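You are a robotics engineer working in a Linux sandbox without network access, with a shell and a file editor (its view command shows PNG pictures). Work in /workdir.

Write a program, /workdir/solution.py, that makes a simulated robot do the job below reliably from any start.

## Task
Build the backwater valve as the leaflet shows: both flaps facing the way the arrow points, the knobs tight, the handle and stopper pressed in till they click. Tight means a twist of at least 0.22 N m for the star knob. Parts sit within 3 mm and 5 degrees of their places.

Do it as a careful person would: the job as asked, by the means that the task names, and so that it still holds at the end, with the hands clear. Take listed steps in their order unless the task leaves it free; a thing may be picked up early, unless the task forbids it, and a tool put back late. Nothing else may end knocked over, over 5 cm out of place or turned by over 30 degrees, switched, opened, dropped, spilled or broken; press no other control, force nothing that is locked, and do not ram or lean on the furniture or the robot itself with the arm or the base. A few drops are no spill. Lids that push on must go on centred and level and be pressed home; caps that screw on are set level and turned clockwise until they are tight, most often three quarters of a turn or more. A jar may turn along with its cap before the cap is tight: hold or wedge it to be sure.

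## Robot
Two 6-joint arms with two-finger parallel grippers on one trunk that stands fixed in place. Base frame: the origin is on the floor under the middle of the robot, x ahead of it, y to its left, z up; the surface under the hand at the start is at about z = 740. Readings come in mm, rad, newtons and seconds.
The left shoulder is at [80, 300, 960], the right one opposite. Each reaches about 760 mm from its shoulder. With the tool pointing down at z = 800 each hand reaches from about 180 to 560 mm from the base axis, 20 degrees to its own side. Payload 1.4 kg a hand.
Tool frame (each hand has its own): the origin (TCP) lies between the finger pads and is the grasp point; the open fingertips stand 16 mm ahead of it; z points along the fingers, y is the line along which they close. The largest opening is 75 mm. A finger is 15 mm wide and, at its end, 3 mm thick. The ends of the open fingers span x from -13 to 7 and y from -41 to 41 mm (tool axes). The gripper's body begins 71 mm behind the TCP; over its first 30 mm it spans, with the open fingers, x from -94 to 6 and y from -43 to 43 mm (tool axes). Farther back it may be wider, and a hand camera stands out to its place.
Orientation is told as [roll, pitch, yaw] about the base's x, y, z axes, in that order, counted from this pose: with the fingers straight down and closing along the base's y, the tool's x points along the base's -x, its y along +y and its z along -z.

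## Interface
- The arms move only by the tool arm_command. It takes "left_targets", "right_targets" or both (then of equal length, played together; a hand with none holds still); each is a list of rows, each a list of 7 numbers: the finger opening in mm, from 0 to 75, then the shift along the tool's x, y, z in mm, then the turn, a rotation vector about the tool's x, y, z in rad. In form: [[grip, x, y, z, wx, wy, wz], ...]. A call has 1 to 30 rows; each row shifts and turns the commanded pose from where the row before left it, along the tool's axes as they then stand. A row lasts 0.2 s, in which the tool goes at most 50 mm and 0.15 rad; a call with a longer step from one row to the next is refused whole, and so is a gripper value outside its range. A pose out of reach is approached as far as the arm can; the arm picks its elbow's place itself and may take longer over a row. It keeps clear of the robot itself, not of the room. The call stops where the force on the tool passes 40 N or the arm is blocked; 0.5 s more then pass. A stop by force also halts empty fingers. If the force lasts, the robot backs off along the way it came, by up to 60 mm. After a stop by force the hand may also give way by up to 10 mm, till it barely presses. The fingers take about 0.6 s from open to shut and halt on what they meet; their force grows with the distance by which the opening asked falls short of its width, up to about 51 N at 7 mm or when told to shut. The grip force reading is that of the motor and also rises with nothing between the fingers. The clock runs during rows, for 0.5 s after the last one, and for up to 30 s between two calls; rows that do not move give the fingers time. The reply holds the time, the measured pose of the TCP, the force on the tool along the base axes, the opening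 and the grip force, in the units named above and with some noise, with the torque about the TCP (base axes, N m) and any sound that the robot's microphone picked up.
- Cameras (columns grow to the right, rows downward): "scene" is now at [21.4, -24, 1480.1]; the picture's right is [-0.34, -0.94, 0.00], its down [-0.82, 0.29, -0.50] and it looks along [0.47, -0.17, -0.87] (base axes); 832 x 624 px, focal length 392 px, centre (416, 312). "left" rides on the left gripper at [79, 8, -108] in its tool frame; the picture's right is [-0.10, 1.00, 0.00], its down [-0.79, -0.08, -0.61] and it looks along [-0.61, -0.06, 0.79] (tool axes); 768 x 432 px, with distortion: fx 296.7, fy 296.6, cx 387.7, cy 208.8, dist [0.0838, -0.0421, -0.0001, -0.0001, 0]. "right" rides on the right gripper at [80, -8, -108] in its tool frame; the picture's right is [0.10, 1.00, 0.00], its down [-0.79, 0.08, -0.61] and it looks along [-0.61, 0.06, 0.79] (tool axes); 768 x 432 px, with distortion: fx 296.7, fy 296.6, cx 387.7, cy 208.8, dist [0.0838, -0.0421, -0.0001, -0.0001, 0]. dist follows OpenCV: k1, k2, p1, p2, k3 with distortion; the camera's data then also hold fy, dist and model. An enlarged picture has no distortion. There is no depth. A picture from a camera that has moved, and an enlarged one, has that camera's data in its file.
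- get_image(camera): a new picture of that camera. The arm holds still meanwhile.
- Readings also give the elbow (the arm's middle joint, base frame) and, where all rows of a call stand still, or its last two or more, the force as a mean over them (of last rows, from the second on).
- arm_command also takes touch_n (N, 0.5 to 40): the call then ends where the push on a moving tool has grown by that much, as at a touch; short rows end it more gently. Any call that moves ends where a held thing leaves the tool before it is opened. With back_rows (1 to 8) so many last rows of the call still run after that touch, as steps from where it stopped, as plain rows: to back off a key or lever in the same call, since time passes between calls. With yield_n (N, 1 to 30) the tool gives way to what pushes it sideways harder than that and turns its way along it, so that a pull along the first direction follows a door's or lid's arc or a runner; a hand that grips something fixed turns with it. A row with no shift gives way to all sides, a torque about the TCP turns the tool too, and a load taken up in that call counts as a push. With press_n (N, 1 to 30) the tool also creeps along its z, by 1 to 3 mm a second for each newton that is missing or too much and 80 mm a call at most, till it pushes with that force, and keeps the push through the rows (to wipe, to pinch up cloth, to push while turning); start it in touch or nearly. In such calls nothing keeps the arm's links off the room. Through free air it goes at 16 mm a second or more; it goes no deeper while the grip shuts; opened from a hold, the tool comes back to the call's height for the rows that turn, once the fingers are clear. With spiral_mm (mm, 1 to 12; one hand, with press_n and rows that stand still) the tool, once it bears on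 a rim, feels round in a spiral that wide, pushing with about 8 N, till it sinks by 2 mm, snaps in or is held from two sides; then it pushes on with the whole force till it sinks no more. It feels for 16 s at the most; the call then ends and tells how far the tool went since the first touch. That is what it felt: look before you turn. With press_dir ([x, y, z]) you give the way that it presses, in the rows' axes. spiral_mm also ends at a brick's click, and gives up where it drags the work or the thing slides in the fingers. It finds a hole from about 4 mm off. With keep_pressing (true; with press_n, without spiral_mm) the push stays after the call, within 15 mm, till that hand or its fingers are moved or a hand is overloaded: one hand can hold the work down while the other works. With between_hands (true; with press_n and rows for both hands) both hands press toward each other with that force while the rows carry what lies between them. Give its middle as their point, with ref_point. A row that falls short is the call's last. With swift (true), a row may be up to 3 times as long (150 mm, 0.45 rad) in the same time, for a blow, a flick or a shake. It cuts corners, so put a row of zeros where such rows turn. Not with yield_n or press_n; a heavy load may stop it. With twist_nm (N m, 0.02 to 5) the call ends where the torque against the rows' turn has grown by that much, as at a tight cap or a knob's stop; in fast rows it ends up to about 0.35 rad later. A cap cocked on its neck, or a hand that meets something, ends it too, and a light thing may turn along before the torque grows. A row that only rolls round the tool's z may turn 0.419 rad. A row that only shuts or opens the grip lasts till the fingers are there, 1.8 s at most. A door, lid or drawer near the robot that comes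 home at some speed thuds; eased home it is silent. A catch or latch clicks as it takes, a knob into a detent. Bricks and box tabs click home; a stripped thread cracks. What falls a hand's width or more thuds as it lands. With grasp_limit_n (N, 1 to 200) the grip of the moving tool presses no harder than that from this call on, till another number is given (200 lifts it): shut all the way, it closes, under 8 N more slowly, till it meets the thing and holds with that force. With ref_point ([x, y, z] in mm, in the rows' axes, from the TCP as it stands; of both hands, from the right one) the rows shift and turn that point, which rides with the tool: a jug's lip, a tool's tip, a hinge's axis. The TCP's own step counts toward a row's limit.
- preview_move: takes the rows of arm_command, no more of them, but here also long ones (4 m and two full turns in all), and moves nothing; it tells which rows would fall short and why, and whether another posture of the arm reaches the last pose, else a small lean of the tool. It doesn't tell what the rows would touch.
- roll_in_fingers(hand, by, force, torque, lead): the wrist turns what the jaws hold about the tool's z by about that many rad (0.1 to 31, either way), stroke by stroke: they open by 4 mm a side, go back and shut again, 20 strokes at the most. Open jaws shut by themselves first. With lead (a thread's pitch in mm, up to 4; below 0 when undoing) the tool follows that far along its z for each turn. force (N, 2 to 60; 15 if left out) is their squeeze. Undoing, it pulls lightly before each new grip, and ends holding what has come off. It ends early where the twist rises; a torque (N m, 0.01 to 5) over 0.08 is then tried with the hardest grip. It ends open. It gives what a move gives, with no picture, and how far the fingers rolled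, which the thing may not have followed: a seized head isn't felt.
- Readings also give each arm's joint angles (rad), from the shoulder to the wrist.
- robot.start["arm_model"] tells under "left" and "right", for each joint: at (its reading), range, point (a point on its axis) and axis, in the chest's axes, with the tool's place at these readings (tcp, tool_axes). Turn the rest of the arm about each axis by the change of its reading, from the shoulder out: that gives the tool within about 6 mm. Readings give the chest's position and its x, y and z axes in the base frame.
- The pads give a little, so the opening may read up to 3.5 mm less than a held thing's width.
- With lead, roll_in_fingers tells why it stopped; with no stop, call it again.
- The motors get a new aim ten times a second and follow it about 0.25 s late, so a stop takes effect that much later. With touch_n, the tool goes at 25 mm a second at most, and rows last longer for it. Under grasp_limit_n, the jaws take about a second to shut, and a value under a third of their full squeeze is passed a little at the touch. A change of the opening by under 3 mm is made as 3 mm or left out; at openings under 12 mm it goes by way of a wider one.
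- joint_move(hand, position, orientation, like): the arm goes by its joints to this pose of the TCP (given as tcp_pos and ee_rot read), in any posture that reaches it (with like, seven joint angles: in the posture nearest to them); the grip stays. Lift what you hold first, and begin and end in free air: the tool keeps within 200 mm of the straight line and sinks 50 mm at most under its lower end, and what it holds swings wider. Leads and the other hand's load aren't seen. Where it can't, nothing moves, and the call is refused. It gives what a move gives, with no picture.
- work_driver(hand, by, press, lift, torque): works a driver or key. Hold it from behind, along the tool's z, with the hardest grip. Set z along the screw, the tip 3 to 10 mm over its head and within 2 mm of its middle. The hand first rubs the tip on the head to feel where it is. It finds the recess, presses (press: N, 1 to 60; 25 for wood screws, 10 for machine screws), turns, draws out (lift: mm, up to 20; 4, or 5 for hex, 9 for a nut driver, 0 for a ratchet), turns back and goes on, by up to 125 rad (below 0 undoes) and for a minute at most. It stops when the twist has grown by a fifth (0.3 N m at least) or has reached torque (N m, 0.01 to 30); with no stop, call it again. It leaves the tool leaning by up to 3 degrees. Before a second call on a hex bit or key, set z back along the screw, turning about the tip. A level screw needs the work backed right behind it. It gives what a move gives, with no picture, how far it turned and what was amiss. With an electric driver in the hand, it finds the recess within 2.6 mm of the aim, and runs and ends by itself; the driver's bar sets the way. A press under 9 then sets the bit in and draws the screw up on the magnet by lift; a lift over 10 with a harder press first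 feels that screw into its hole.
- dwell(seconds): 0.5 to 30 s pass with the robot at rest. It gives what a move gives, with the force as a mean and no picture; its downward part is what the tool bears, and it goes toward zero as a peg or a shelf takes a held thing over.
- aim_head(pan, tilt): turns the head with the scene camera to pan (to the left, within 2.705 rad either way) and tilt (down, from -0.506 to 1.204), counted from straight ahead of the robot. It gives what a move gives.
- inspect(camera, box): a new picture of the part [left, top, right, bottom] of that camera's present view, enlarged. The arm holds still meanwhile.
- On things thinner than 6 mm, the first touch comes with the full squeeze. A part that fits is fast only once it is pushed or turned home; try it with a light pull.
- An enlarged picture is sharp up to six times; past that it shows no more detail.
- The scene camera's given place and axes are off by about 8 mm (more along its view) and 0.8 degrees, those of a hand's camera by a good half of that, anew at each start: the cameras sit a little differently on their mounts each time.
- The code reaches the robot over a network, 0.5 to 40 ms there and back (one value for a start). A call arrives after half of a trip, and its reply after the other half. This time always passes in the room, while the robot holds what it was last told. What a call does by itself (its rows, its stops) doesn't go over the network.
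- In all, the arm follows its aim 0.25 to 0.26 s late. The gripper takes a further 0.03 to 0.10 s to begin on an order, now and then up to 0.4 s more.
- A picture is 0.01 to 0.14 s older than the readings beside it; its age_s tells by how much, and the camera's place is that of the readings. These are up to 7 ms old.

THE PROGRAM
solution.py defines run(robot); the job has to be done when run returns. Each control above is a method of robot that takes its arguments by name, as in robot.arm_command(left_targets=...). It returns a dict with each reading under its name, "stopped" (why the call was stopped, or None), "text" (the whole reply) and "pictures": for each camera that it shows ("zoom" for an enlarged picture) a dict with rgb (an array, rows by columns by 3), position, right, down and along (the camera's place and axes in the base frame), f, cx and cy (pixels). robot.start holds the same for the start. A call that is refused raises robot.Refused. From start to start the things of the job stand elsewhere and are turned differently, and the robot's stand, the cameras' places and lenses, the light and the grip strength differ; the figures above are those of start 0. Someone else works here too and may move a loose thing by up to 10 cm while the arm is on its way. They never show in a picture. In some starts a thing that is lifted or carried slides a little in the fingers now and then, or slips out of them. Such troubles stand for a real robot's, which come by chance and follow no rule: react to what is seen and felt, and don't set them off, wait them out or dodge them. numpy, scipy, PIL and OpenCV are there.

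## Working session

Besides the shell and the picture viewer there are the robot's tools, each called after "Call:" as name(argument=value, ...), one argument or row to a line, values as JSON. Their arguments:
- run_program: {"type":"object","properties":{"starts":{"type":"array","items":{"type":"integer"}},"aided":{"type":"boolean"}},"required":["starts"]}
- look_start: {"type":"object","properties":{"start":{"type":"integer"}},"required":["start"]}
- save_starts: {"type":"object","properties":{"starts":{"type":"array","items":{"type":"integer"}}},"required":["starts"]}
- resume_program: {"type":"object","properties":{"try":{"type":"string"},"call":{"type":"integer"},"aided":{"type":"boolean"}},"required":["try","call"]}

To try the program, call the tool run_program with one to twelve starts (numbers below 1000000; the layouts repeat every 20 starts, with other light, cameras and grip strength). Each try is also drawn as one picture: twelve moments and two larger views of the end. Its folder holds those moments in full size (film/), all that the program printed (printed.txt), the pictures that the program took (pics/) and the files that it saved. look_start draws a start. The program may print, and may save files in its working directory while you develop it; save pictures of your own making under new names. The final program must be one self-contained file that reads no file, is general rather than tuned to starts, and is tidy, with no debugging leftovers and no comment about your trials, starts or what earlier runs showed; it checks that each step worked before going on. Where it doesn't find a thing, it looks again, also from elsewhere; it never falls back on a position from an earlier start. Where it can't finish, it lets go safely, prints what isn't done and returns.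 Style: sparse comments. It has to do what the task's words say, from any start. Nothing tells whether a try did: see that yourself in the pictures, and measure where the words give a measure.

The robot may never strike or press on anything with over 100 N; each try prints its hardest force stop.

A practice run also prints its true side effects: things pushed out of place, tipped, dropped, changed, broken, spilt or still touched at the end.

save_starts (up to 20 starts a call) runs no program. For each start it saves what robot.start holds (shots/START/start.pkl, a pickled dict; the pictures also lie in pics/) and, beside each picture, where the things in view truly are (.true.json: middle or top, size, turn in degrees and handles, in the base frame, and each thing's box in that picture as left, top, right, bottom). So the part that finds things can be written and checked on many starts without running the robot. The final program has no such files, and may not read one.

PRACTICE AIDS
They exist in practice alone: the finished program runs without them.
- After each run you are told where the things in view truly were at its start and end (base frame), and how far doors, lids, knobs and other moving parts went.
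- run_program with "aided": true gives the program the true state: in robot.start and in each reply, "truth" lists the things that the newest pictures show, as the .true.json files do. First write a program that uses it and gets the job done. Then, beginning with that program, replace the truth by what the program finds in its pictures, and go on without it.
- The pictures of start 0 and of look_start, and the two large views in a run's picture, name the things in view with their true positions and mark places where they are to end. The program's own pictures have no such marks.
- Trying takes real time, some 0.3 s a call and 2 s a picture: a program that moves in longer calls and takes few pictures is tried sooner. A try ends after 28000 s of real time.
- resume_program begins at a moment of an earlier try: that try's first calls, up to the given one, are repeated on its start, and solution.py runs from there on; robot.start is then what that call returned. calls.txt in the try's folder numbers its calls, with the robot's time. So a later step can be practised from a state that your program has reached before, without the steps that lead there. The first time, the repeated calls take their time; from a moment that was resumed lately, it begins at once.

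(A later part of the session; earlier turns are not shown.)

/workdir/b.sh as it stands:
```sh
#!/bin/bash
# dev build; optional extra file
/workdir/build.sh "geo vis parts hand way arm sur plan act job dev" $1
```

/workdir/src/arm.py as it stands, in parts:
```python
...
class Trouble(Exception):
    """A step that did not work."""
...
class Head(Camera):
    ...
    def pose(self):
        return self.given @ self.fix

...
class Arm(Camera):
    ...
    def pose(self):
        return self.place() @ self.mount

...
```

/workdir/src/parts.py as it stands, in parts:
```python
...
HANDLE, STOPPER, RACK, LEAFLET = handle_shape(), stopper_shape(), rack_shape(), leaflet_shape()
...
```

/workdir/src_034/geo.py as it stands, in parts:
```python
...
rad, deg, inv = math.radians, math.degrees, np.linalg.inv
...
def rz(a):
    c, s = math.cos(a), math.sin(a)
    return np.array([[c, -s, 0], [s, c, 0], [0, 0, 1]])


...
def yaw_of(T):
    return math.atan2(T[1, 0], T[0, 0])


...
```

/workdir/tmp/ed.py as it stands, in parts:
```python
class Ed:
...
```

```bash
cd /workdir; cat src/plan.py
```

```text
# ---------------------------------------------------------------- grips and how to chain them

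Grip = collections.namedtuple("Grip", "T width opening cost")
Kind = collections.namedtuple("Kind", "grips lift middle spare spin", defaults=(10, 0))
EXTRA_LEG = 2.0
MAKESHIFT, ANYHOW = 1.5, 4.0  # the costs of grips that are only good for picking up what has fallen
ROOM, SCANT_ROOM = 2.0, -1.2  # the shapes are drawn generously, so a thing in a tight spot is still tried for
MEETING_ROOM = ((230, -260, 810), (600, 260, 1150))


def pinch(tip, R, width, cost=0.0, spare=14.0):
    """The grip that has the fingertips at this point of a thing."""
    return Grip(pose(vec(*tip) - 14 * R[:, 2], R), width, min(OPEN, width + spare), cost)


def tip_drop(lean):
    return 2 * math.cos(lean) + 6.5 * abs(math.sin(lean))


def angles(first, last, step):
    return np.radians(np.arange(first, last + 0.1, step))


def gate_grips():
    for yaw, lean in itertools.product((0, math.pi), angles(-90, 90, 7.5)):
        for depth, cost in ((7, 0.0), (1, 0.5))[:1 + (abs(lean) > 1)]:
            tip = rz(yaw) @ vec(depth * math.sin(lean), 0, 118.5 + tip_drop(lean))
            yield pinch(tip, tool_axes(yaw, lean), 44, cost)
    for yaw, lean, depth in itertools.product((0, math.pi), angles(97.5, 142.5, 7.5), (4, 1, -2)):
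        yield pinch(rz(yaw) @ vec(depth, 0, 127.5), tool_axes(yaw, lean), 44, 1.4 - depth / 5)
    for yaw, lean in itertools.product((-math.pi / 2, math.pi / 2), angles(-60, 75, 15)):
        yield pinch(rz(yaw) @ vec(10 * math.sin(lean), 0, 111.5 + tip_drop(lean)), tool_axes(yaw, lean), 14)
    for y, z, off, flip in itertools.product((-41, 41), (22, 97), angles(-45, 45, 7.5), (0, math.pi)):
        inward = math.atan2(-math.copysign(1, y), math.copysign(1, z - 60))
        yield pinch((0, y, z), tool_axes(math.pi / 2, inward + off) @ rz(flip), 6, 0.4, 20)


def gasket_grips():
    for lean, flip, side in itertools.product(angles(0, 82.5, 7.5), (0, math.pi), (-1, 1)):
        z, flat, edge_on = tip_drop(lean) - 5.5, lean > 0.8, 0.85 < lean < 1
        for y in (-40, -20, 0, 20, 40):
            yield pinch((96 * side, y, z), tool_axes(math.pi / 2 + flip, lean), 28, (y / 50) ** 2 + flat + edge_on, 12)
        for x in () if flat else (-30, 0, 30):
            yield pinch((x, 77 * side, z), tool_axes(flip, lean), 26, (x / 50) ** 2, 12)
        for along in (-30, 0, 30) if lean < 0.7 else ():
            yield pinch((96 * side, along, z + 7), tool_axes(math.pi / 2 + flip, lean), 28, 3 + lean, 12)
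            yield pinch((along, 77 * side, z + 7), tool_axes(flip, lean), 26, 3 + lean, 12)


def lid_grips():
    for lean, flip, y in itertools.product(angles(-15, 52.5, 7.5), (0, math.pi), (-20, 0)):
        tip = vec(BAR, 0, 12 + tip_drop(lean)) + rz(flip) @ vec(0, y + 14 * math.sin(lean), 0)
        yield pinch(tip, tool_axes(math.pi / 2 + flip, lean), 14, abs(y) / 30, 20)
    for lean, yaw in itertools.product(angles(0, 45, 15), angles(0, 345, 15)):
        swivel = 6 * math.cos(yaw) ** 4
        yield pinch((TEST, 0, 10.5 + tip_drop(lean)), tool_axes(yaw, lean), 36, 3.0 + swivel)
        yield pinch((LOCK, 0, 10.5 + tip_drop(lean)), tool_axes(yaw, lean), 23, 3.5 + swivel)
    for side, slant, flip in itertools.product(angles(0, 270, 90), angles(-30, 30, 15), (0, math.pi)):
        yield pinch(rz(side) @ vec(-74, 0, 4) * (1.27, 1, 1), tool_axes(side + slant, math.pi / 2) @ rz(math.pi / 2 + flip), 8, 5.0, 20)


def grips_through_hole():
    """For the lid on its back: one finger in the TEST hole, the other round the edge."""
    for lean, flip in itertools.product(angles(0, 45, 7.5), (0, math.pi)):
        yield pinch((-93, 0, 9 - tip_drop(lean)), rx(math.pi) @ tool_axes(math.pi / 2 + flip, lean), 38, 5.0, 8)


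def grips_from_below(depth, width):
    """For a round part that has landed on its head."""
    for lean, yaw in itertools.product(angles(0, 45, 15), angles(0, 330, 30)):
        yield pinch((0, 0, depth - tip_drop(lean)), rx(math.pi) @ tool_axes(yaw, lean), width, MAKESHIFT)


def knob_grips():
    for lean, yaw in itertools.product(angles(-15, 52.5, 7.5), angles(0, 354, 6)):
        across = LOBE_AT * np.sin(np.arange(5) * FIFTH - yaw)
        tip = rz(yaw) @ vec(4 * math.sin(lean) - 4 * math.cos(lean), (across.max() + across.min()) / 2, 6 + tip_drop(lean))
        askew = abs(wrap(yaw - math.pi / 2, FIFTH / 2)) > 0.05
        yield pinch(tip, tool_axes(yaw, lean), np.ptp(across) + 2 * LOBE, 0.3 * askew + 0.2 * abs(lean))
    for lean, yaw in itertools.product(angles(-120, 120, 15), angles(0, 342, 18)):
        across, R = LOBE_AT * np.sin(np.arange(5) * FIFTH - yaw), tool_axes(yaw, lean)
        if not -0.3 < lean < 0.9:
            yield pinch(rz(yaw) @ vec(0, (across.max() + across.min()) / 2, 18.7) + 6 * R[:, 2], R, np.ptp(across) + 2 * LOBE, MAKESHIFT)
    yield from grips_from_below(9.0, 18)


def handle_grips():
    for lean, flip in itertools.product(angles(-180, 172.5, 7.5), (0, math.pi)):
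        R = tool_axes(math.pi / 2 + flip, lean)
        for depth in (7, 3, 0):
            yield pinch(vec(0, 0, 48.5) + R @ vec(1, 0, depth), R, 56, (7 - depth) / 8, 12)
        for z in (15, 9):
            yield pinch(vec(0, 0, z) + R @ vec(1, 0, 5), R, 11, 2.5 - z / 10)
        R = rx(math.pi / 2) @ tool_axes(flip, lean)
        for x in (-21, 21):
            yield pinch(vec(x, 0, 48.5) + R @ vec(1, 0, 4), R, 16.5, 1.2)


def stopper_grips():
    for lean, yaw in itertools.product(angles(-15, 52.5, 7.5), angles(0, 345, 15)):
        yield pinch((0, 0, 18 + tip_drop(lean)), tool_axes(yaw, lean), 26, spare=18)
    for lean, yaw in itertools.product(angles(-105, 105, 15), angles(0, 345, 15)):
        if not -0.3 < lean < 0.9:
            yield pinch(13 * UP + 7 * tool_axes(yaw, lean)[:, 2], tool_axes(yaw, lean), 35, MAKESHIFT)
    for lean, flip in itertools.product(angles(0, 345, 15), (0, math.pi)):
        R = rx(math.pi / 2) @ tool_axes(flip, lean)
        yield pinch(16 * UP + 5 * R[:, 2], R, 32, MAKESHIFT)
    yield from grips_from_below(8.0, 24)


def fits_round(shape, grip):
    openings = (grip.opening, grip.width + 7)[:1 + (shape is HANDLE)]
    return all(shape.clearance(apply(grip.T, hand_shape("left", round(opening)).cloud)) > 1.2 + 2 * k for k, opening in enumerate(openings))


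def grips_anyhow(thing):
    """Pinches across a small part as it happens to lie; it may turn as the fingers close."""
    points = apply(thing.T, thing.shape.cloud)
    for yaw, lean in itertools.product(angles(0, 345, 15), angles(0, 52.5, 7.5)) if thing.shape in (KNOB, HANDLE, STOPPER) else ():
        R, middle = tool_axes(yaw, lean), points.mean(0)
        across = (points - middle) @ R[:, 1]
        grip = pinch(middle + 5 * R[:, 2] + R[:, 1] * (across.max() + across.min()) / 2, R, np.ptp(across), ANYHOW, 8)
        grip = grip._replace(T=inv(thing.T) @ grip.T)
        if fits_round(thing.shape, grip):
            yield grip


@functools.lru_cache(None)
def kind_of(shape):
    """How a shape is handled: its grips, the lift that frees it, its middle, the spare opening, and how it may spin in a grip."""
    kind = {GATE: Kind(gate_grips, 50, 62 * UP), GASKET: Kind(gasket_grips, 25, 0 * UP), LID: Kind(lid_grips, 25, 5 * UP),
            KNOB: Kind(knob_grips, 30, 15 * UP, 17, 0.12), HANDLE: Kind(handle_grips, 35, 40 * UP), STOPPER: Kind(stopper_grips, 35, 16 * UP)}[shape]
    return kind._replace(grips=[grip for grip in kind.grips() if fits_round(shape, grip)] + [*grips_through_hole()] * (shape is LID))


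def backed(T, by=BACK_OFF, up=1.0):
    """Tool poses drawn back along the fingers, and up."""
    way = up * UP - T[..., :3, 2]
    return shifted(T, way * by / np.linalg.norm(way, axis=-1, keepdims=True))


def lift_off(arm, thing, T, way, obstacles):
    """The shift that lifts a gripped thing, and the room for it: straight up, or else the way the hand came."""
    for shift in kind_of(thing.shape).lift * np.array([UP, way])[:1 + (way[2] > 0.6 and thing.shape is not GATE)]:
        room = min(arm.room_at(shifted(T, share * shift), obstacles, 50) for share in (0.5, 1))
        if room > 2:
            break
    return shift, room


def strain(margin):
    return np.where(margin > 0.035, 1.5 * np.clip(1 - margin / 0.35, 0, 1) ** 3, np.inf)


class NoWay(Trouble):
    """No chain of holds does it."""


class Planner:
    """Finds the holds that take a thing to a goal: one, or more by way of the bench or from hand to hand.

    A hold is a number that stands for an arm and a grip. A goal is a cost and the poses that the thing passes through."""

    def __init__(self, cell, thing, goals, more_grips=()):
        self.cell, self.thing, self.goals, self.kind = cell, thing, goals, kind_of(thing.shape)
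        self.holder = next((arm for arm in cell.arms if arm.held is thing), None)
        self.grips = [*self.kind.grips, *more_grips]
        if self.holder:
            self.grips.append(self.holder.hold._replace(T=inv(self.holder.grasp)))
        self.G = np.array([g.T for g in self.grips])
        self.slack = 0.045 * (np.arange(len(self.G)) == len(self.G) - 1) * bool(self.holder)  # a hold that is had already is not given up lightly
        self.obstacles = cell.obstacles(without=[thing])
        self.cost = np.tile([g.cost for g in self.grips], 2)
        unfit = np.where((self.cost == MAKESHIFT) & (thing.shape in (KNOB, STOPPER)), np.inf, 0)
        self.put = np.array([cost + unfit + self.strains(np.array(poses)).max(0) for cost, poses in goals])
        self.places = [thing.T]
        self.rest = self.resting(self.places)
        for arm, grip in thing.missed:
            alike = np.abs(self.G[:, :3, :3] - grip.T[:3, :3]).max((1, 2)) < 0.2
            self.rest[0] += 3 * np.outer([other is arm for other in cell.arms], alike).ravel()
        self.swap, self.checked = None, {}

    def hold(self, h):
        return self.cell.arms[h // len(self.grips)], self.grips[h % len(self.grips)]

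    def strains(self, poses, change=lambda T: T, slack=0.0):
        parts = (change(some[:, None] @ self.G) for some in batches(poses, 100))
        return np.block([[strain(arm.margins(T) + slack + self.slack) for arm in self.cell.arms] for T in parts])

    def resting(self, places):
        poses = np.array(places)
        corners = np.concatenate(hand_shape("left", OPEN).corners)
        lowest = np.array([(poses[:, 2] @ G @ np.c_[corners, np.ones(len(corners))].T).min(1) for G in self.G]).T
        cost = np.maximum.reduce([self.strains(poses), np.minimum(self.strains(poses, backed, 0.02) / 2, 1.0),
                                  self.strains(poses, lambda T: shifted(T, self.kind.lift * UP), 0.03) / 2])
        return np.where(np.tile(lowest, 2) > TABLE + 0.2, cost, np.inf)

    def add_bench(self):
        self.places += self.cell.free_places(self.thing)
        self.rest = np.r_[self.rest[:1], self.resting(self.places)[1:]]

    def add_air(self):
        rng, n, field = np.random.default_rng(1), len(self.grips), Field(self.obstacles)
        middles = rng.uniform(*MEETING_ROOM, (60000, 3))
        middles = middles[(field(middles) > 70) & (rng.exponential(1.5, len(middles)) > self.cell.hazard(middles) - 1)][:6000]
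        self.air = np.array([pose(p - R @ self.kind.middle, R) for p, R in zip(middles, Rotation.random(len(middles), rng).as_matrix())])
        twist = self.air[:, 2, :3] @ np.cross(self.G[:, :3, 1], self.kind.middle - self.G[:, :3, 3]).T / 60
        self.aloft = np.maximum(self.strains(self.air), self.strains(self.air, lambda T: backed(T, 60, 0))) + np.tile(twist ** 2, 2)
        hand, (k, h) = np.r_[spread_out(hand_shape("left", 40).cloud, 14), [WRIST_IN_TOOL - 100 * UP]], np.nonzero(self.aloft < 20)
        room = np.concatenate([field(carried(self.air[k[some]] @ self.G[h[some] % n], hand)).min(1) for some in batches(np.arange(len(k)), 5000)])
        self.aloft[k, h] += np.where(room > 38, self.cell.hazard(middles)[k] / 5, np.inf)
        self.aloft[field(carried(self.air, spread_out(self.thing.shape.cloud, 12))).min(1) < 38] = np.inf
        like = np.exp(-8 * self.aloft)
        pairs = -np.log(like[:, :n].T @ like[:, n:] + 1e-300) / 8
        self.swap = np.full((2 * n, 2 * n), np.inf)
        self.swap[:n, n:] = np.where(pairs < 20, np.maximum(pairs, 0), np.inf)
        self.swap[n:, :n] = self.swap[:n, n:].T

    # ---- checks, made only for the steps that a chain would use

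    def room_to_take(self, h, P, least):
        arm, grip = self.hold(h)
        T = P @ grip.T
        room = arm.room_at(T, self.obstacles, grip.opening)
        if room > least:
            way, out = arm.way_out(T, self.obstacles + [(self.thing.shape, P)], grip.opening)
            room = min(room, out, lift_off(arm, self.thing, T, way, self.obstacles)[1])
        return room

    def room_to_put(self, h, k):
        arm, grip = self.hold(h)
        tools = [P @ grip.T for P in self.goals[k][1]]
        return min(arm.room_at(T, self.obstacles, grip.width + self.kind.spare - 2) for T in tools + [backed(tools[-1], 40)])

    def room_between(self, a, b):
        (giver, g), (taker, t) = self.hold(a), self.hold(b)
        pairs = [(g.T, g.width, backed(t.T, d, 0), t.opening) for d in (0, 30)]
        pairs += [(backed(g.T, d, 0), g.width + 8, t.T, t.width) for d in (0, 30)]
        room = 60.0
        for A, wide_a, B, wide_b in pairs:
            if room > 4:
                room = min(room, giver.shape(wide_a).clearance(apply(inv(A) @ B, taker.shape(wide_b).cloud), within=15))
        return min(room, *(self.thing.shape.clearance(apply(backed(x.T, d, 0), taker.shape(x.opening).cloud)) + 3
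                           for x in (g, t) for d in (15, 35))) if room > 4 else room

    def meeting(self, a, b):
        (giver, g), (taker, t) = self.hold(a), self.hold(b)
        cost = self.aloft[:, a] + self.aloft[:, b]
        for k in np.argsort(cost)[:12]:
            P = self.air[k]
            load = apply(inv(g.T), self.thing.shape.cloud)
            if np.isfinite(cost[k]) and giver.room_at(P @ g.T, self.obstacles, g.opening, load) > 30:
                links = giver.bodies(giver.joints_for(P @ g.T)[0])[1:]
                if min(taker.room_at(backed(P @ t.T, d, 0), self.obstacles + links, t.opening) for d in (0, 60)) > 20:
                    return P

    def passes(self, step):
        """Checks a step; one that fails is struck out, and one with little room costs more."""
        if step not in self.checked:
            what, h, k = step
            table, at = {"place": (self.rest, (k, h)), "put": (self.put, (k, h)), "pass": (self.swap, (h, k))}[what]
            least, had = SCANT_ROOM if (what, k) == ("place", 0) else ROOM, self.slack[h % len(self.grips)] > 0
            room = (self.room_to_take(h, self.places[k], least) if what == "place" else
                    self.room_to_put(h, k) + 1.2 * had if what == "put" else self.room_between(h, k) - 2)
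            self.checked[step] = self.meeting(h, k) if what == "pass" and room > least else room
            extra = np.inf if room <= least or self.checked[step] is None else np.interp(room, (SCANT_ROOM, 1, ROOM, 5), (16, 4, 0.3, 0))
            table[at] += extra
            return extra == 0
        return True

    # ---- search

    def first_hold(self):
        """The cost, the arm and the grip of the best hold on the thing where it is."""
        while True:
            h = int(np.argmin(self.rest[0] + self.cost))
            if np.isinf(self.rest[0, h]) or self.passes(("place", h, 0)):
                return self.rest[0, h] + self.cost[h], *self.hold(h)

    def chain(self):
        direct = self.put.min(0)
        value, by_bench, by_air = self.cost + direct, np.full(len(direct), np.inf), np.full(len(direct), np.inf)
        for _ in range(3 if len(self.places) > 1 or self.swap is not None else 0):
            if len(self.places) > 1:
                onward = (self.rest[1:] + value).min(1)
                by_bench = (self.rest[1:] + onward[:, None]).min(0) + EXTRA_LEG
            if self.swap is not None:
                by_air = (self.swap + value).min(1) + 1.5 * EXTRA_LEG
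            value = self.cost + np.minimum.reduce([direct, by_bench, by_air])
        if self.holder:
            h = (self.cell.arms.index(self.holder) + 1) * len(self.grips) - 1
            total, steps = value[h], []
        else:
            h = int(np.argmin(self.rest[0] + value))
            total, steps = self.rest[0, h] + value[h], [("place", h, 0)]
        while np.isfinite(total) and len(steps) < 12:
            way = np.argmin([direct[h], by_bench[h], by_air[h]])
            if way == 0:
                return total, steps + [("put", h, int(np.argmin(self.put[:, h])))]
            if way == 1:
                k = 1 + int(np.argmin(self.rest[1:, h] + onward))
                after = int(np.argmin(self.rest[k] + value))
                steps += [("place", h, k), ("place", after, k)]
            else:
                after = int(np.argmin(self.swap[h] + value))
                steps.append(("pass", h, after))
            h = after
        return np.inf, None

    def best(self):
        for _ in range(2500):
            total, steps = self.chain()
            if steps is None or all([self.passes(step) for step in steps]):
                return total, steps
        return np.inf, None

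    def solve(self, direct=False):
        """Steps: ("take", arm, grip), ("lay", pose), ("pass", pose, arm, grip) and at last ("put", goal's poses)."""
        total, steps = self.best()
        for widen, bound in ((self.add_bench, 1.5 * EXTRA_LEG), (self.add_air, 4 * EXTRA_LEG)):
            if total > bound and not direct:
                widen()
                total, steps = self.best()
        if steps is None:
            raise NoWay(f"no way found to bring the {self.thing.name} to its place")
        self.total, holding, plan = total, bool(self.holder), []
        for step in steps:
            what, h, k = step
            if what == "place":
                plan.append(("lay", self.places[k]) if holding else ("take", *self.hold(h)))
                holding = not holding
            else:
                plan.append(("put", self.goals[k][1]) if what == "put" else ("pass", self.checked[step], *self.hold(k)))
        return plan
```

```bash
cd /workdir; cat src/sur.py
```

```text
# ---------------------------------------------------------------- finding things

NEEDED = [name for name in SORTS if name not in ("leaflet", "block")]


def padded(view, mm):
    """The view with what stands in its way made larger."""
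    view = copy.copy(view)
    view.blocks = {name: (shape, T, grow + mm) for name, (shape, T, grow) in view.blocks.items()}
    return view


def right_way_round(sort, fit, view):
    """The fit, or the same turned end for end, whichever shows the sort's marks better."""
    if sort.marks is None:
        return fit
    axis = UP if tilt_of(fit.T) < 0.1 and sort is GATE_SORT else fit.T[:3, 2]
    fits = [fit_edges(sort.shape, turned(fit.T, rot(a * axis), fit.T[:3, 3]), [view], AT_REST, 5, spacing=3) for a in (0, math.pi)]
    return max(fits, key=lambda f: f.support + fit_edges(sort.marks, f.T, [view], [0.5] * 3 + [0.003] * 3, 3, spacing=3).support)


def brightness(shape, T, view):
    W = apply(T, shape.cloud)
    u, v = view.project(W[view.sees(W)]).astype(int).T
    return np.median(view.rgb[v, u].max(1)) if len(u) else 64


def coloured(sort, T, view, share):
    painted = 0.75 if sort.shape is HANDLE else 1.0
    return sort.colour == "other" or view.share(sort.shape, T, view.colour(sort.colour))[1] > share * painted


class Bench(Cell):
    def __init__(self, robot):
        super().__init__(robot)
        self.body = self.top = self.unseen = self.before = None

    def missing(self, names=SORTS):
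        return [name for name in names if name not in self.things]

    def margin(self, P):
        """How far points lie inside the bench's edge."""
        if self.top is None:
            return np.full(np.shape(P)[:-1], np.inf)
        T, half = self.top
        return (half - np.abs(apply(inv(T), P)[..., :2])).min(-1)

    def hazard(self, P):
        """How bad a fall from these points would be: the higher the worse, and worse by the edge, out of reach, by or behind the body."""
        def by_body(P, within):
            return np.clip(1 - (np.abs(apply(inv(self.body.T), P)[..., :2]) - (150, 90)).max(-1) / within, 0, 1)

        def out_of_reach(arm):
            way = (arm.kin.base - P) * (1, 1, 0)
            far = np.linalg.norm(way, axis=-1)
            return np.clip(far / 100 - 5, 0, 2) + by_body(P + 150 * way / far[..., None], 30)

        fall, by_edge = np.maximum(P[..., 2] - TABLE, 0) / 130, np.clip((110 - self.margin(P)) / 35, 0, 5)
        return fall ** 2 + (by_body(P, 70) + np.minimum(*map(out_of_reach, self.arms)) + by_edge) * (0.3 + fall)

    def traces(self, sort, view, mask):
        """The mask's patches on the bench that have about the sort's size, each with its place and radius."""
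        level = apply(sort.rests[0][0], sum(sort.shape.bounds) / 2)[2]
        for pixels in patches(mask & view.whole(self.margin(view.floor(level)[0]) > 15)):
            W = view.on_plane(pixels, level)
            centre = (W.min(0) + W.max(0)) / 2
            if 0.15 < len(pixels) / view.pixels(centre, 1.0) ** 2 / sort.area < 6 and np.linalg.norm(centre[:2]) < 1300:
                yield pixels, centre, np.ptp(W, axis=0).max() / 2

    def guesses(self, sort, view):
        """Fits of the sort to the patches of its colour that nothing known explains, the best first."""
        seen, size, fits = view.whole(padded(view, 3).floor(TABLE)[1]), np.ptp(sort.shape.bounds, axis=0).max() / 2, []
        for _, centre, extent in self.traces(sort, view, view.colour(sort.colour) & seen):
            radius = min(abs(extent - size) + 0.5 * size + 5, 220)
            fits += sweep(sort.shape, sort.rests, view, seen, centre, radius, 4)[:1 + (sort is GATE_SORT)]
        return sorted((fit for fit in fits if fit.support > 0.3), key=lambda fit: -fit.support)

    def racked(self):
        return [self.things[name] for name in GATES if self.stands(name, 10)]

    def stands(self, name, level):
        return name in self.things and abs(self.things[name].T[2, 3] - TABLE - level) < 5 and tilt_of(self.things[name].T) < 0.1

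    def beside(self, sort, view):
        """Steel mirrors the bench and may show no colour of its own, so the rack's other slot is always worth a look."""
        places = [gate.T @ pose((x, 0, 0)) for gate in self.racked() for x in (-70, 70) if sort is GATE_SORT]
        fits = [fit_edges(GATE, T, [view], AT_REST, 5, spacing=3) for T in places]
        return sorted((fit for fit in fits if fit.count > 30), key=lambda fit: -fit.support)

    def confirm(self, name, sort, camera, guess):
        """Takes a close look at a guess; returns the thing if it is there."""
        thing = Thing(name, sort.shape, guess.T)
        view = camera.look(thing.corners(), 25)
        fits = sweep(sort.shape, sort.rests, view, view.whole(view.floor(TABLE)[1]), thing.middle(), 22)
        fits.append(fit_edges(sort.shape, guess.T, [view], AT_REST, 12, thing.middle(), spacing=3))
        fit = max(fits, key=lambda f: f.support + 0.7 * view.overlap(sort.shape, f.T, sort.colour, thing.middle()))
        return self.accept(name, fit, view, ON_BENCH)

    def accept(self, name, fit, view, play):
        sort = SORTS[name]
        fit = right_way_round(sort, fit, view)
        thing = Thing(name, sort.shape, fit.T @ pose(3 * UP, rx(math.pi)) if sort.shape is GASKET and fit.T[2, 2] < 0 else fit.T, play)
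        thing.view, points = view if sort is GATE_SORT else None, apply(fit.T, sort.shape.cloud)
        clash = any(t.shape.clearance(apply(inv(t.T), points)) < -4 + 2 * (t.shape is sort.shape)
                    for t in self.things.values() if t.shape not in (RACK, REST))
        if fit.support > sort.support and fit.count > 40 and view.sees(points).mean() > 0.3 and coloured(sort, fit.T, view, 0.5) and not clash:
            return thing

    def resting_gap(self, points):
        return min(points[:, 2].min() - TABLE, *(shape.clearance(apply(inv(T), points), within=20) for shape, T in self.obstacles()))

    def bedded(self, shape, fit, view):
        """The fit, moved along the line of sight until it lies on the bench or on something known."""
        ray, points = unit(fit.centre - view.T[:3, 3]), apply(fit.T, shape.cloud)
        by = min(range(-60, 61, 2), key=lambda by: abs(self.resting_gap(points + by * ray)) + abs(by) * math.dist(*shape.bounds) / 800)
        loose = np.linalg.inv(np.diag([9, 9, 0.2, 0.01, 0.01, 0.01]))
        return fit_edges(shape, shifted(fit.T, by * ray), [view], loose, 8, fit.centre + by * ray, spacing=3)

    def rummage(self, name, camera, wide):
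        """Looks for a fallen thing, any way up and also on others, where the bench is bare or the picture has changed."""
        sort, seen = SORTS[name], wide.whole(padded(wide, 3).floor(TABLE)[1])
        shape, size, new = sort.shape, math.dist(*sort.shape.bounds) / 2, seen
        tints = {GATE: ["grey"], KNOB: ["dark", "yellow"]}.get(shape, [sort.colour])
        if camera is self.head:
            unlike = [thing.name for thing in self.things.values() if thing.shape is not shape]
            new = (np.linalg.norm(wide.tone - self.before.tone, axis=2) > 0.2) & wide.whole(padded(wide.without(*unlike), 3).floor(TABLE)[1])
        found = widened((new | seen) & wide.colour(tints[0]), 1 + 2 * (shape is GASKET))
        for pixels, centre, _ in sorted(self.traces(sort, wide, found), key=lambda trace: -new[tuple(trace[0].T[::-1])].sum())[:3]:
            middles = [wide.on_plane(wide.project(centre), TABLE + z) for z in (25, 75, 150) if TABLE + z + size < wide.T[2, 3]]
            view, patch = camera.look(middles or centre, 1.5 * size), 0 * found
            patch[tuple(pixels.T[::-1])] = 1
            mask, core = (view.enlarged(wide, part) * np.any([*map(view.colour, tints)], 0) for part in (new | seen, patch))

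            def merit(fit):
                in_sight, on_mask = view.share(shape, fit.T, mask)
                return fit.support * min(1, in_sight / 0.3) + on_mask * (view.silhouette(shape, fit.T) & core).sum() / (core.sum() + 1)

            loose = sorted((fit for middle in middles for fit in tumble(shape, view, mask, middle, 5)), key=merit)[-5:]
            fits = [(merit(fit) + 0.08, fit) for fit in sweep(shape, sort.rests, view, widened(mask, 25), centre, 0.7 * size)]
            for fit in (self.bedded(shape, fit, view) for fit in loose):
                fits.append((merit(fit) - abs(self.resting_gap(apply(fit.T, shape.cloud))) / 30, fit))
            best, fit = max(fits, key=lambda option: option[0], default=(0, None))
            thing = best > 1.0 and self.accept(name, fit, view, FALLEN)
            if thing:
                return thing

    def review(self, view, names):
        """Forgets the things that should show in this view and don't."""
        for thing in [self.things[name] for name in names if name in self.things]:
            rest = view.without(thing.name)
            if padded(rest, 3).sees(apply(thing.T, thing.shape.cloud)).mean() > 0.6:
                fit = find_edges(thing.shape, thing.T, [rest], [4, 4, 1, 0.005, 0.005, 0.04], spacing=3)
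                if fit.support < 0.4 or not coloured(SORTS[thing.name], fit.T, rest, 0.45):
                    del self.things[thing.name]

    def find(self, name, camera, view):
        sort = SORTS[name]
        for guess in self.beside(sort, view) + self.guesses(sort, view)[:3]:
            thing = self.confirm(name, sort, camera, guess)
            if thing:
                return thing

    def scan(self, camera, doubted=()):
        """Looks for whatever is missing with this camera, from where it is."""
        view, barren = camera.look(), []
        self.review(view, doubted)
        new_gate = self.missing(GATES)
        for name in (name for name in self.missing() if not any(SORTS[name] is sort for sort in barren)):
            view.blocks = self.blocks(camera.name)
            thing = self.before and name in NEEDED and self.rummage(name, camera, view) or self.find(name, camera, view)
            if thing:
                self.things[name] = thing
            else:
                barren.append(SORTS[name])
        if new_gate and all(name in self.things and self.things[name].view for name in GATES):
            self.tell_gates_apart()
        self.add_stands()
        view.blocks = self.blocks(camera.name)
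        self.unseen = self.unseen[~padded(view, 12).sees(self.unseen) | ~view.inside(view.project(self.unseen), 20)]
        for thing in self.things.values():
            self.unseen = self.unseen[thing.shape.distance(apply(inv(thing.T), self.unseen)) > 15]

    def tell_gates_apart(self):
        """Judges each gate again, with the other known to stand in the way; the lighter one is the steel one."""
        gates, found = [self.things[name] for name in GATES], []
        for gate, other in (gates, gates[::-1]):
            view = gate.view.without(*GATES)
            view.blocks[other.name] = (GATE, other.T, 0.5)
            T = right_way_round(GATE_SORT, Fit(gate.T), view).T
            found.append((brightness(GATE, T, view), T, gate.view))
        for gate, (_, T, view) in zip(gates, sorted(found, key=lambda f: -f[0])):
            gate.T, gate.view = T, view

    def add_stands(self):
        """The rack and the gasket's rest are known by what stands in them."""
        gates = self.racked()
        if len(gates) == 2:
            self.things["rack"] = Thing("rack", RACK, pose((*(gates[0].T + gates[1].T)[:2, 3] / 2, TABLE), rz(yaw_of(gates[0].T))))
        if self.stands("gasket", 16):
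            self.things["rest"] = Thing("rest", REST, shifted(self.things["gasket"].T, -16 * UP))

    def forget_views(self):
        T, half = self.top
        cells = apply(T, [(x, y, 12) for x, y in itertools.product(*(np.arange(25 - h, h - 20, 25) for h in half))])
        self.unseen = cells[np.min([np.linalg.norm((cells - arm.kin.base)[:, :2], axis=1) for arm in self.arms], 0) < 780]

    def uncover(self):
        """Swings an arm, high up, out of the head's way to what it has not seen; tells whether that was worth it."""
        def gain(arm, q):
            view = self.head.sight()
            view.blocks.update(arm.blocks(q))
            return padded(view, 12).sees(self.unseen).sum()

        options = [(arm, arm.folded(outward, forward)) for arm in self.arms for outward in (-0.1, 0.4, 0.9, 1.4, 1.9) for forward in (0, 0.7)]
        arm, q = max(options, key=lambda option: gain(*option))
        if gain(arm, q) < 8:
            return False
        arm.travel(q, 50)
        self.scan(self.head)
        return True

    def peer(self):
        """Looks with a hand's camera where no camera has seen the bench yet; tells whether there was such a view."""
        options = []
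        for target in self.rng.permutation(self.unseen)[:10]:
            for arm in (arm for arm in self.arms if not arm.held):
                for q in itertools.islice(self.viewpoints(arm, target, (260, 420), (0.6, 1), self.obstacles(arm), 55, 600), 4):
                    view = arm.sight(arm.place(q) @ arm.mount)
                    view.blocks[arm.name] = (arm.shape(camera=False), arm.place(q), 1.5)
                    near = np.linalg.norm(self.unseen - view.T[:3, 3], axis=1) < 520
                    options.append(((padded(view, 12).sees(self.unseen) & view.inside(view.project(self.unseen), 30) & near).sum(), arm, q))
        gain, arm, q = max(options, key=lambda option: option[0], default=(0, None, None))
        if gain:
            arm.travel(q, 50)
            self.scan(arm)
        return gain > 0

    def search(self, names, by_hand=True):
        for look, tries in ((self.uncover, 3), (self.peer, 8 * by_hand)):
            for _ in range(tries):
                if not self.missing(names) or not look():
                    break
        self.park()

    def park(self):
        for arm in self.arms:
            arm.retire()

    def free_places(self, thing):
        """Poses in which the thing may be laid down on the bench, within reach."""
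        (T, half), obstacles, found = self.top, self.obstacles(without=[thing]), []
        for u in self.rng.uniform(-1, 1, (4000 * (thing.shape not in (GATE, GASKET)), 3)):
            P = pose(apply(T, (*(u[:2] * half), -TABLE)), rz(math.pi * u[2])) @ SORTS[thing.name].rests[0][0]
            if min(math.dist(P[:2, 3], arm.kin.base[:2]) for arm in self.arms) < 620 and len(found) < 500:
                points = apply(P, thing.shape.cloud)
                if self.margin(points).min() > 25 and all(shape.clearance(apply(inv(O), points)) > 18 for shape, O in obstacles):
                    found.append(P)
        if thing.shape is GASKET and "rest" in self.things:
            found += [self.things["rest"].T @ pose(16 * UP, rz(a)) for a in (0, math.pi)]
        return found

    # ---- the first looks

    def stow(self):
        for arm in self.arms:
            T = arm.place()
            tilt = rot(0.3 * np.cross(unit((T[:3, 3] - arm.kin.base) * (1, 1, 0)), UP))
            arm.glide(shifted(turned(T, tilt, T[:3, 3]), 130 * UP), 120)
            arm.travel(arm.folded(-arm.q[0] * arm.kin.sign))
            arm.retire()

    def find_body(self):
        """Finds the bolted body, and corrects the head's camera so that the body is level at its height."""
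        pan, tilt = self.head.home
        for outward, (more_pan, more_tilt) in itertools.product((1.2, 1.9, 0.2), ((0, 0), (0.6, -0.1), (-0.6, -0.1))):
            for arm in self.arms:
                if abs(arm.q[0] - arm.folded(outward)[0]) > 0.1:
                    arm.travel(arm.folded(outward))
            self.head.turn(pan + more_pan, tilt + more_tilt)
            wide = self.head.look()
            for guess in self.guesses(BODY_SORT, wide)[:2]:
                view = self.head.look(apply(guess.T, np.concatenate(BODY.corners)), 25)
                fit = right_way_round(BODY_SORT, find_edges(BODY, guess.T, [view], [8, 8, 10, 0.015, 0.015, 0.03]), view)
                fit = fit_edges(BODY, fit.T, [view], [30, 30, 30, 0.03, 0.03, 0.1], 8, spacing=3)
                if fit.support > BODY_SORT.support and fit.count > 200:
                    level = turned(np.eye(4), rot(np.cross(fit.T[:3, 2], UP)), view.T[:3, 3])
                    level[2, 3] += FLANGE - (level @ fit.T)[2, 3]
                    self.head.fix, wide.T = inv(self.head.given) @ level @ view.T, level @ wide.T
                    body = Thing("body", BODY, pose((level @ fit.T)[:3, 3], rz(yaw_of(level @ fit.T))))
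                    self.measure_bench(wide, body)
                    self.body = self.things["body"] = body
                    return
        raise Trouble("the valve body was not found")

    def measure_bench(self, view, body):
        pieces = [view.on_plane(pixels, TABLE)[:, :2] for pixels in patches(view.colour("wood") & view.whole(view.floor(TABLE)[1]), 7)]
        pieces = [P for P in pieces if len(P) > 300 and np.linalg.norm(P - body.T[:2, 3], axis=1).min() < 520]
        if not pieces:
            raise Trouble("the bench was not made out")
        middle, size, turn = cv2.minAreaRect(np.concatenate(pieces).astype(np.float32))
        self.top = pose((*middle, TABLE), rz(rad(turn))), vec(*size) / 2

    def survey(self):
        if self.body is None:
            self.stow()
            self.find_body()
        self.forget_views()
        self.scan(self.head)
        self.search(SORTS, by_hand=False)
        for arm in self.arms:
            if len(arm.sightings) < 4:
                self.calibrate(arm)
            arm.retire()
        self.search(SORTS)
        if self.missing(NEEDED):
            raise Trouble("not found: " + ", ".join(self.missing(NEEDED)))

    # ---- getting the arms right

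    def viewpoints(self, arm, target, distances, slopes, obstacles, room=55.0, tries=4000):
        """Postures from which the hand's camera looks down on the target, at these distances (mm) and slopes."""
        heading = math.atan2(*(target - arm.kin.base)[1::-1])
        for u in self.rng.uniform(-1, 1, (tries, 6)):
            R = tool_axes(heading + 1.7 * u[0], 0.45 + 0.9 * u[1], u[2])
            ray = unit(arm.mount[:3, :3] @ vec(0.45 * u[3], -0.34 + 0.12 * u[4], 1))
            if slopes[0] < -(R @ ray)[2] < slopes[1]:
                q, margin = arm.joints_for(pose(target - R @ (arm.mount[:3, 3] + ray * np.interp(u[5], (-1, 1), distances)), R))
                if margin > 0.12 and arm.room(q, obstacles) > room:
                    yield q

    def near_views(self, arm, target, nearest, slope, obstacles, room, count):
        """So many viewpoints: from close by, and from farther off if there are too few of those."""
        found = []
        for k in range(3):
            distances = (nearest + 150 * k, nearest + 150 * (k + 1))
            found += itertools.islice(self.viewpoints(arm, target, distances, (slope * 0.75 ** k, 1), obstacles, room), count - len(found))
            if len(found) > count / 2:
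                break
        return found

    def body_views(self, arm, count):
        """Postures, as different as can be, from which the hand's camera sees the body."""
        found = self.near_views(arm, apply(self.body.T, (0, 0, -30)), 265, 0.45, self.obstacles(arm), 55, 80)
        chosen = [min(found, key=lambda q: abs(q[4]) + abs(q[5]))] if found else []
        while len(chosen) < min(count, len(found)):
            chosen.append(max(found, key=lambda q: min(np.linalg.norm((q - c) * vec(1, 1.5, 1.5, 1, 1, 0.6)) for c in chosen)))
        tour = chosen[:1]
        for _ in chosen[1:]:
            tour.append(min((q for q in chosen if not any(q is t for t in tour)), key=lambda q: np.abs(q - tour[-1]).max()))
        return tour

    def sight_body(self, arm, view, doubt):
        """Corrects the arm's errors by how the body shows in its view."""
        view, T = view.without("body"), self.body.T
        loose = doubt * vec(1, 1, 1, 0.004, 0.004, 0.004)
        fit = find_edges(BODY, T, [view], loose, arm.place()[:3, 3], 5)
        if fit.support > 0.4 and fit.count > 100:
            fit = fit_edges(BODY, fit.T, [view], 3 * loose, 5, arm.place()[:3, 3], spacing=4)
            arm.learn(T, fit)

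    def sight_fingers(self, arm, view):
        """Corrects the camera's place on the hand by how the open fingers show; tells whether they did."""
        view = view.without(*view.blocks)
        view.T = arm.mount
        fit = find_edges(finger_outline(), np.eye(4), [view], [4, 4, 4, 0.002, 0.002, 0.002], spacing=3)
        if fit.support > 0.7:
            arm.mount = arm.mount_prior = shifted(arm.mount, TIPS - apply(fit.T, TIPS))
            arm.mount_sizes[:3] = 0.5
        return fit.support > 0.7

    def calibrate(self, arm):
        fingers = False
        for q in self.body_views(arm, 8):
            arm.travel(q, 50)
            fingers = fingers or self.sight_fingers(arm, arm.look(apply(arm.place(), finger_outline().corners[0]), 6))
            known = len(arm.sightings)
            view = arm.look(self.body.corners(), 40 if known < 2 else 10)
            self.sight_body(arm, view, 12 if known < 1 else 7 if known < 3 else 4)
        if len(arm.sightings) < 4:
            raise Trouble(f"the {arm.name} hand's camera does not make out the body")
```

```bash
cd /workdir; cp -r src src_035; cat > tmp/p1.py <<'EOF'
exec(open('/workdir/tmp/ed.py').read())
e=Ed('act')
e('''            raise Trouble(f"the {thing.name} is not where it should be")
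        thing.T = T
''','''            raise Trouble(f"the {thing.name} is not where it should be")
        thing.T = T @ pose(R=rz(-yaw_of(inv(thing.T) @ T))) if thing.shape is STOPPER else T
''')
e('''                if T is None:
                    raise Trouble(f"the {taker.name} hand's camera does not make out the {thing.name}")
                taker.local = thing.T @ inv(T) @ taker.local
''','''                if T is not None:
                    taker.local = thing.T @ inv(T) @ taker.local
                elif by:
                    raise Trouble(f"the {taker.name} hand's camera does not make out the {thing.name}")
''')
EOF
python3 tmp/p1.py; cat tmp/ed.py; diff -r src src_035; ./b.sh; cat src/dev.py | head -120
```

```text
class Ed:
    def __init__(s,name): s.p=f'/workdir/src/{name}.py';s.s=open(s.p).read()
    def __call__(s,a,b):
        assert s.s.count(a)==1,(s.p,s.s.count(a),a)
        s.s=s.s.replace(a,b);open(s.p,'w').write(s.s);return s
    def between(s,a,b,new):
        i=s.s.index(a);j=s.s.index(b,i+1);s.s=s.s[:i]+new+s.s[j:];open(s.p,'w').write(s.s);return s
diff -r src/act.py src_035/act.py
71c71
<         thing.T = T @ pose(R=rz(-yaw_of(inv(thing.T) @ T))) if thing.shape is STOPPER else T
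---
>         thing.T = T
320,322c320
<                 if T is not None:
<                     taker.local = thing.T @ inv(T) @ taker.local
<                 elif by:
---
>                 if T is None:
323a322
>                 taker.local = thing.T @ inv(T) @ taker.local
3070 solution.py


# ================================================================ DEV ONLY
import pickle, os, sys, time, traceback, resource
np.set_printoptions(precision=2, suppress=True, linewidth=220)
DEV = dict(calls=0, depth=0, t0=time.time(), cpu=time.process_time(), sim=0, cell=None, truth={}, text='', file=None, pics=0)
def log(*a):
    if DEV['file'] is None: DEV['file'] = open('log.txt', 'a')
    print(f"{DEV['calls']:4d} {DEV['sim']:5.0f}s", '  ' * DEV['depth'] + ' '.join(str(x) for x in a), file=DEV['file'], flush=True)
def fmt(x): return np.r_[x[:3], np.degrees(x[3:])]
def name_of(o): return next((n for n, v in globals().items() if v is o), 'shape')
def local(T):
    c = DEV['cell']
    return T if c is None or c.body is None else inv(c.body.T) @ T
def brief(o):
    if isinstance(o, (Thing, Camera)): return o.name
    if isinstance(o, np.ndarray) and o.shape == (4, 4):
        T = local(o); return f"<{T[0,3]:.1f},{T[1,3]:.1f},{T[2,3]:.1f} y{deg(yaw_of(T)):.0f} t{deg(tilt_of(T)):.0f}>"
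    if isinstance(o, np.ndarray): return str(o.round(2)) if o.size < 8 else '[..]'
    if type(o).__name__ == 'Grip': return f"w{o.width:.0f}({np.round(apply(o.T,(0,0,14))).astype(int).tolist()} {deg(math.acos(max(-1, min(1, -o.T[2,2])))):.0f})".replace(', ', ',')
    if type(o).__name__ == 'Sort': return name_of(o.shape)
    if isinstance(o, Fit): return f"fit{o.support:.2f}/{o.count}"
    if isinstance(o, (float, np.floating)): return f'{o:.2f}'
    if isinstance(o, (list, tuple)): return '(' + ' '.join(map(brief, o[:8])) + ')'
    if isinstance(o, (str, int, bool, np.bool_, np.integer)) or o is None: return str(o)[:90]
    return '.'
def overlay(name, view, items, sp=4):
    im = view.rgb.copy()
    for k, (s, T) in enumerate(items):
        if s.lines:
            for u, v in view.edges_of(s, T, sp)[1]: im[int(round(v)), int(round(u))] = [(0, 255, 0), (0, 255, 255), (255, 0, 255)][k % 3]
    cv2.imwrite(f"{name}.jpg", im[..., ::-1], [cv2.IMWRITE_JPEG_QUALITY, 90])
class Pk(pickle.Pickler):
    def persistent_id(s, o):
        if o is s.robot: return 'robot'
        if isinstance(o, (Shape, type)) or type(o).__name__ == 'Sort':
            for n, v in globals().items():
                if v is o: return n
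class Un(pickle.Unpickler):
    def persistent_load(s, n): return s.robot if n == 'robot' else globals()[n]
def dump(path, o):
    with open(path, 'wb') as f:
        p = Pk(f); p.robot = DEV['cell'].robot; p.dump(o)
def checkpoint(tag):
    keep, DEV['cell'].before = DEV['cell'].before, None; dump(f"state_{DEV['calls']}.pkl", DEV['cell']); DEV['cell'].before = keep; log(f"=== CHECKPOINT {tag} real {time.time() - DEV['t0']:.0f}s cpu {time.process_time() - DEV['cpu']:.0f}s pics {DEV['pics']} rss {resource.getrusage(resource.RUSAGE_SELF).ru_maxrss // 1024} MB")
def restore(robot, path):
    u = Un(open(path, 'rb')); u.robot = robot; DEV['cell'] = u.load(); DEV['calls'] = int(path.split('_')[-1][:-4])
    return DEV['cell']
def noted(path):
    u = Un(open(path, 'rb')); u.robot = None; d = u.load(); v = d['view']; rgb = cv2.imdecode(v.rgb, 1)
    d['view'] = View(dict(rgb=rgb, f=v.f, cx=v.c[0] + .5, cy=v.c[1] + .5), v.T); d['view'].blocks = v.blocks; d['view'].free = d['view'].free & (rgb.max(2) > 0)
    return d
def note(tag, view, shape, fit, **kw):
    overlay(f"o{DEV['calls']:04d}_{tag}", view, [(shape, fit.T)])
    v = copy.copy(view); v.tone = v.free = None; v.maps = {}; v.rgb = cv2.imencode('.png', view.rgb)[1]
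    dump(f"n{DEV['calls']:04d}_{tag}.pkl", dict(view=v, shape=shape, fit=fit, **kw))
def traced(cls, name, after=None, quiet=False):
    if cls is None or not hasattr(cls, name): return
    inner = getattr(cls, name)
    def outer(self, *a, **kw):
        head = f"{getattr(self, 'name', '')[:1].upper()} {name} {' '.join(map(brief, a))} {' '.join(k + '=' + brief(v) for k, v in kw.items())}".strip()
        if not quiet: log(head)
        DEV['depth'] += 1; t = time.process_time()
        try: r = inner(self, *a, **kw)
        except Trouble as e:
            log('TROUBLE in', name, ':', e); raise
        finally: DEV['depth'] -= 1
        t = time.process_time() - t
        if quiet or r is not None or after: log(head if quiet else '`' + name, '->', brief(r), after(self, r, *a) if after else '', f'cpu {t:.1f}' if t > 1.5 else '')
        return r
    setattr(cls, name, outer)
def status(arm, *_):
    return f"| at {apply(local(arm.place()), (0, 0, 0)).round(1)} lag {(arm.read[:3, 3] - arm.aim[:3, 3]).round(1)} open {arm.opening} F {arm.force.round(0)} Tq {arm.torque}"
_call = Cell.call
def dev_call(self, tool, **kw):
    DEV['calls'] += 1; DEV['cell'] = self; DEV['pics'] += tool in ('inspect', 'get_image')
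    robot = self.robot
    class Spy:
        Refused = robot.Refused
        def __getattr__(s, n):
            def f(**k):
                r = getattr(robot, n)(**k); DEV['sim'] = r.get('time_s', DEV['sim']); DEV['text'] = r['text']
                t = r.get('truth') or []
                if t: DEV['truth'] = t.get('things', []) if isinstance(t, dict) else t
                if r.get('stopped'): log('   STOPPED', r['stopped'][:200])
                for line in r['text'].split('\n'):
                    if any(w in line.lower() for w in ('heard', 'out of reach', 'fell short', 'left the')): log('   TEXT', line[:200])
                return r
            return f
    self.robot = Spy()
    try: return _call(self, tool, **kw)
    finally: self.robot = robot
Cell.call = dev_call
_find_edges = find_edges
def find_edges(shape, T, views, loose, centre=None, *a, **kw):
    fit = _find_edges(shape, T, views, loose, centre, *a, **kw)
    tag = sys._getframe(1).f_code.co_name
    if DEV['cell'] is not None and tag not in ('tumble', '<listcomp>') or DEV['cell'] is not None and sys._getframe(2).f_code.co_name != 'tumble' and tag != 'tumble':
        log(f"~ {tag} {name_of(shape)} sup {fit.support:.2f} n {fit.count} moved", fmt(twist_between(T, fit.T, fit.centre)).round(1))
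        note(tag + '_' + name_of(shape), views[0], shape, fit, prior=T, loose=loose)
    return fit
_round = right_way_round
def right_way_round(sort, fit, view):
    f = _round(sort, fit, view)
    log(f"~ way {name_of(sort.shape)} sup {f.support:.2f} n {f.count} share", np.round(view.share(sort.shape, f.T, view.colour(sort.colour)), 2), brief(f.T))
    note('way_' + name_of(sort.shape), view, sort.shape, f)
    return f
def true_check(c):
    for t in c.things.values():
        if t.name in SORTS: log('  thing', t.name, brief(t.T), t.middle().round(1), f'yaw {deg(yaw_of(t.T)):.1f}', getattr(t, 'tone', ''))
    log('  body', c.body.T[:3, 3].round(1), f'{deg(yaw_of(c.body.T)):.2f}')
for n in ('travel', 'glide', 'settle', 'fingers'): traced(Arm, n, status, True)
for n in ('guesses',): traced(Bench, n, None, True)
for n in ('confirm', 'rummage', 'scan', 'uncover', 'peer', 'search', 'stow', 'find_body', 'review'): traced(Bench, n)
traced(Bench, 'calibrate', lambda c, r, arm: f"errors {np.degrees(arm.errors[:6]).round(1)} {arm.errors[18:21].round(1)} n {len(arm.sightings)}")
traced(Bench, 'survey', lambda c, r: (true_check(c), checkpoint('survey')) and '')
for n in ('grab', 'take', 'lay', 'hand_over', 'line_up', 'put', 'leave', 'clear_off', 'post_watcher', 'locate', 'examine', 'screw', 'press', 'work_in', 'lower', 'start_thread', 'set_down', 'hold_in_place', 'recover', 'give_up', 'fetch', 'look_on_lid', 'fit_strokes', 'check_swing', 'move_aside', 'drag', 'straighten', 'pressing_pose'): traced(globals().get('Job'), n)
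traced(globals().get('Job'), 'spot', None, True)
def true_at(c, thing):
    """Truth against the believed middle, corrected by the survey's offset (aided runs only)."""
```

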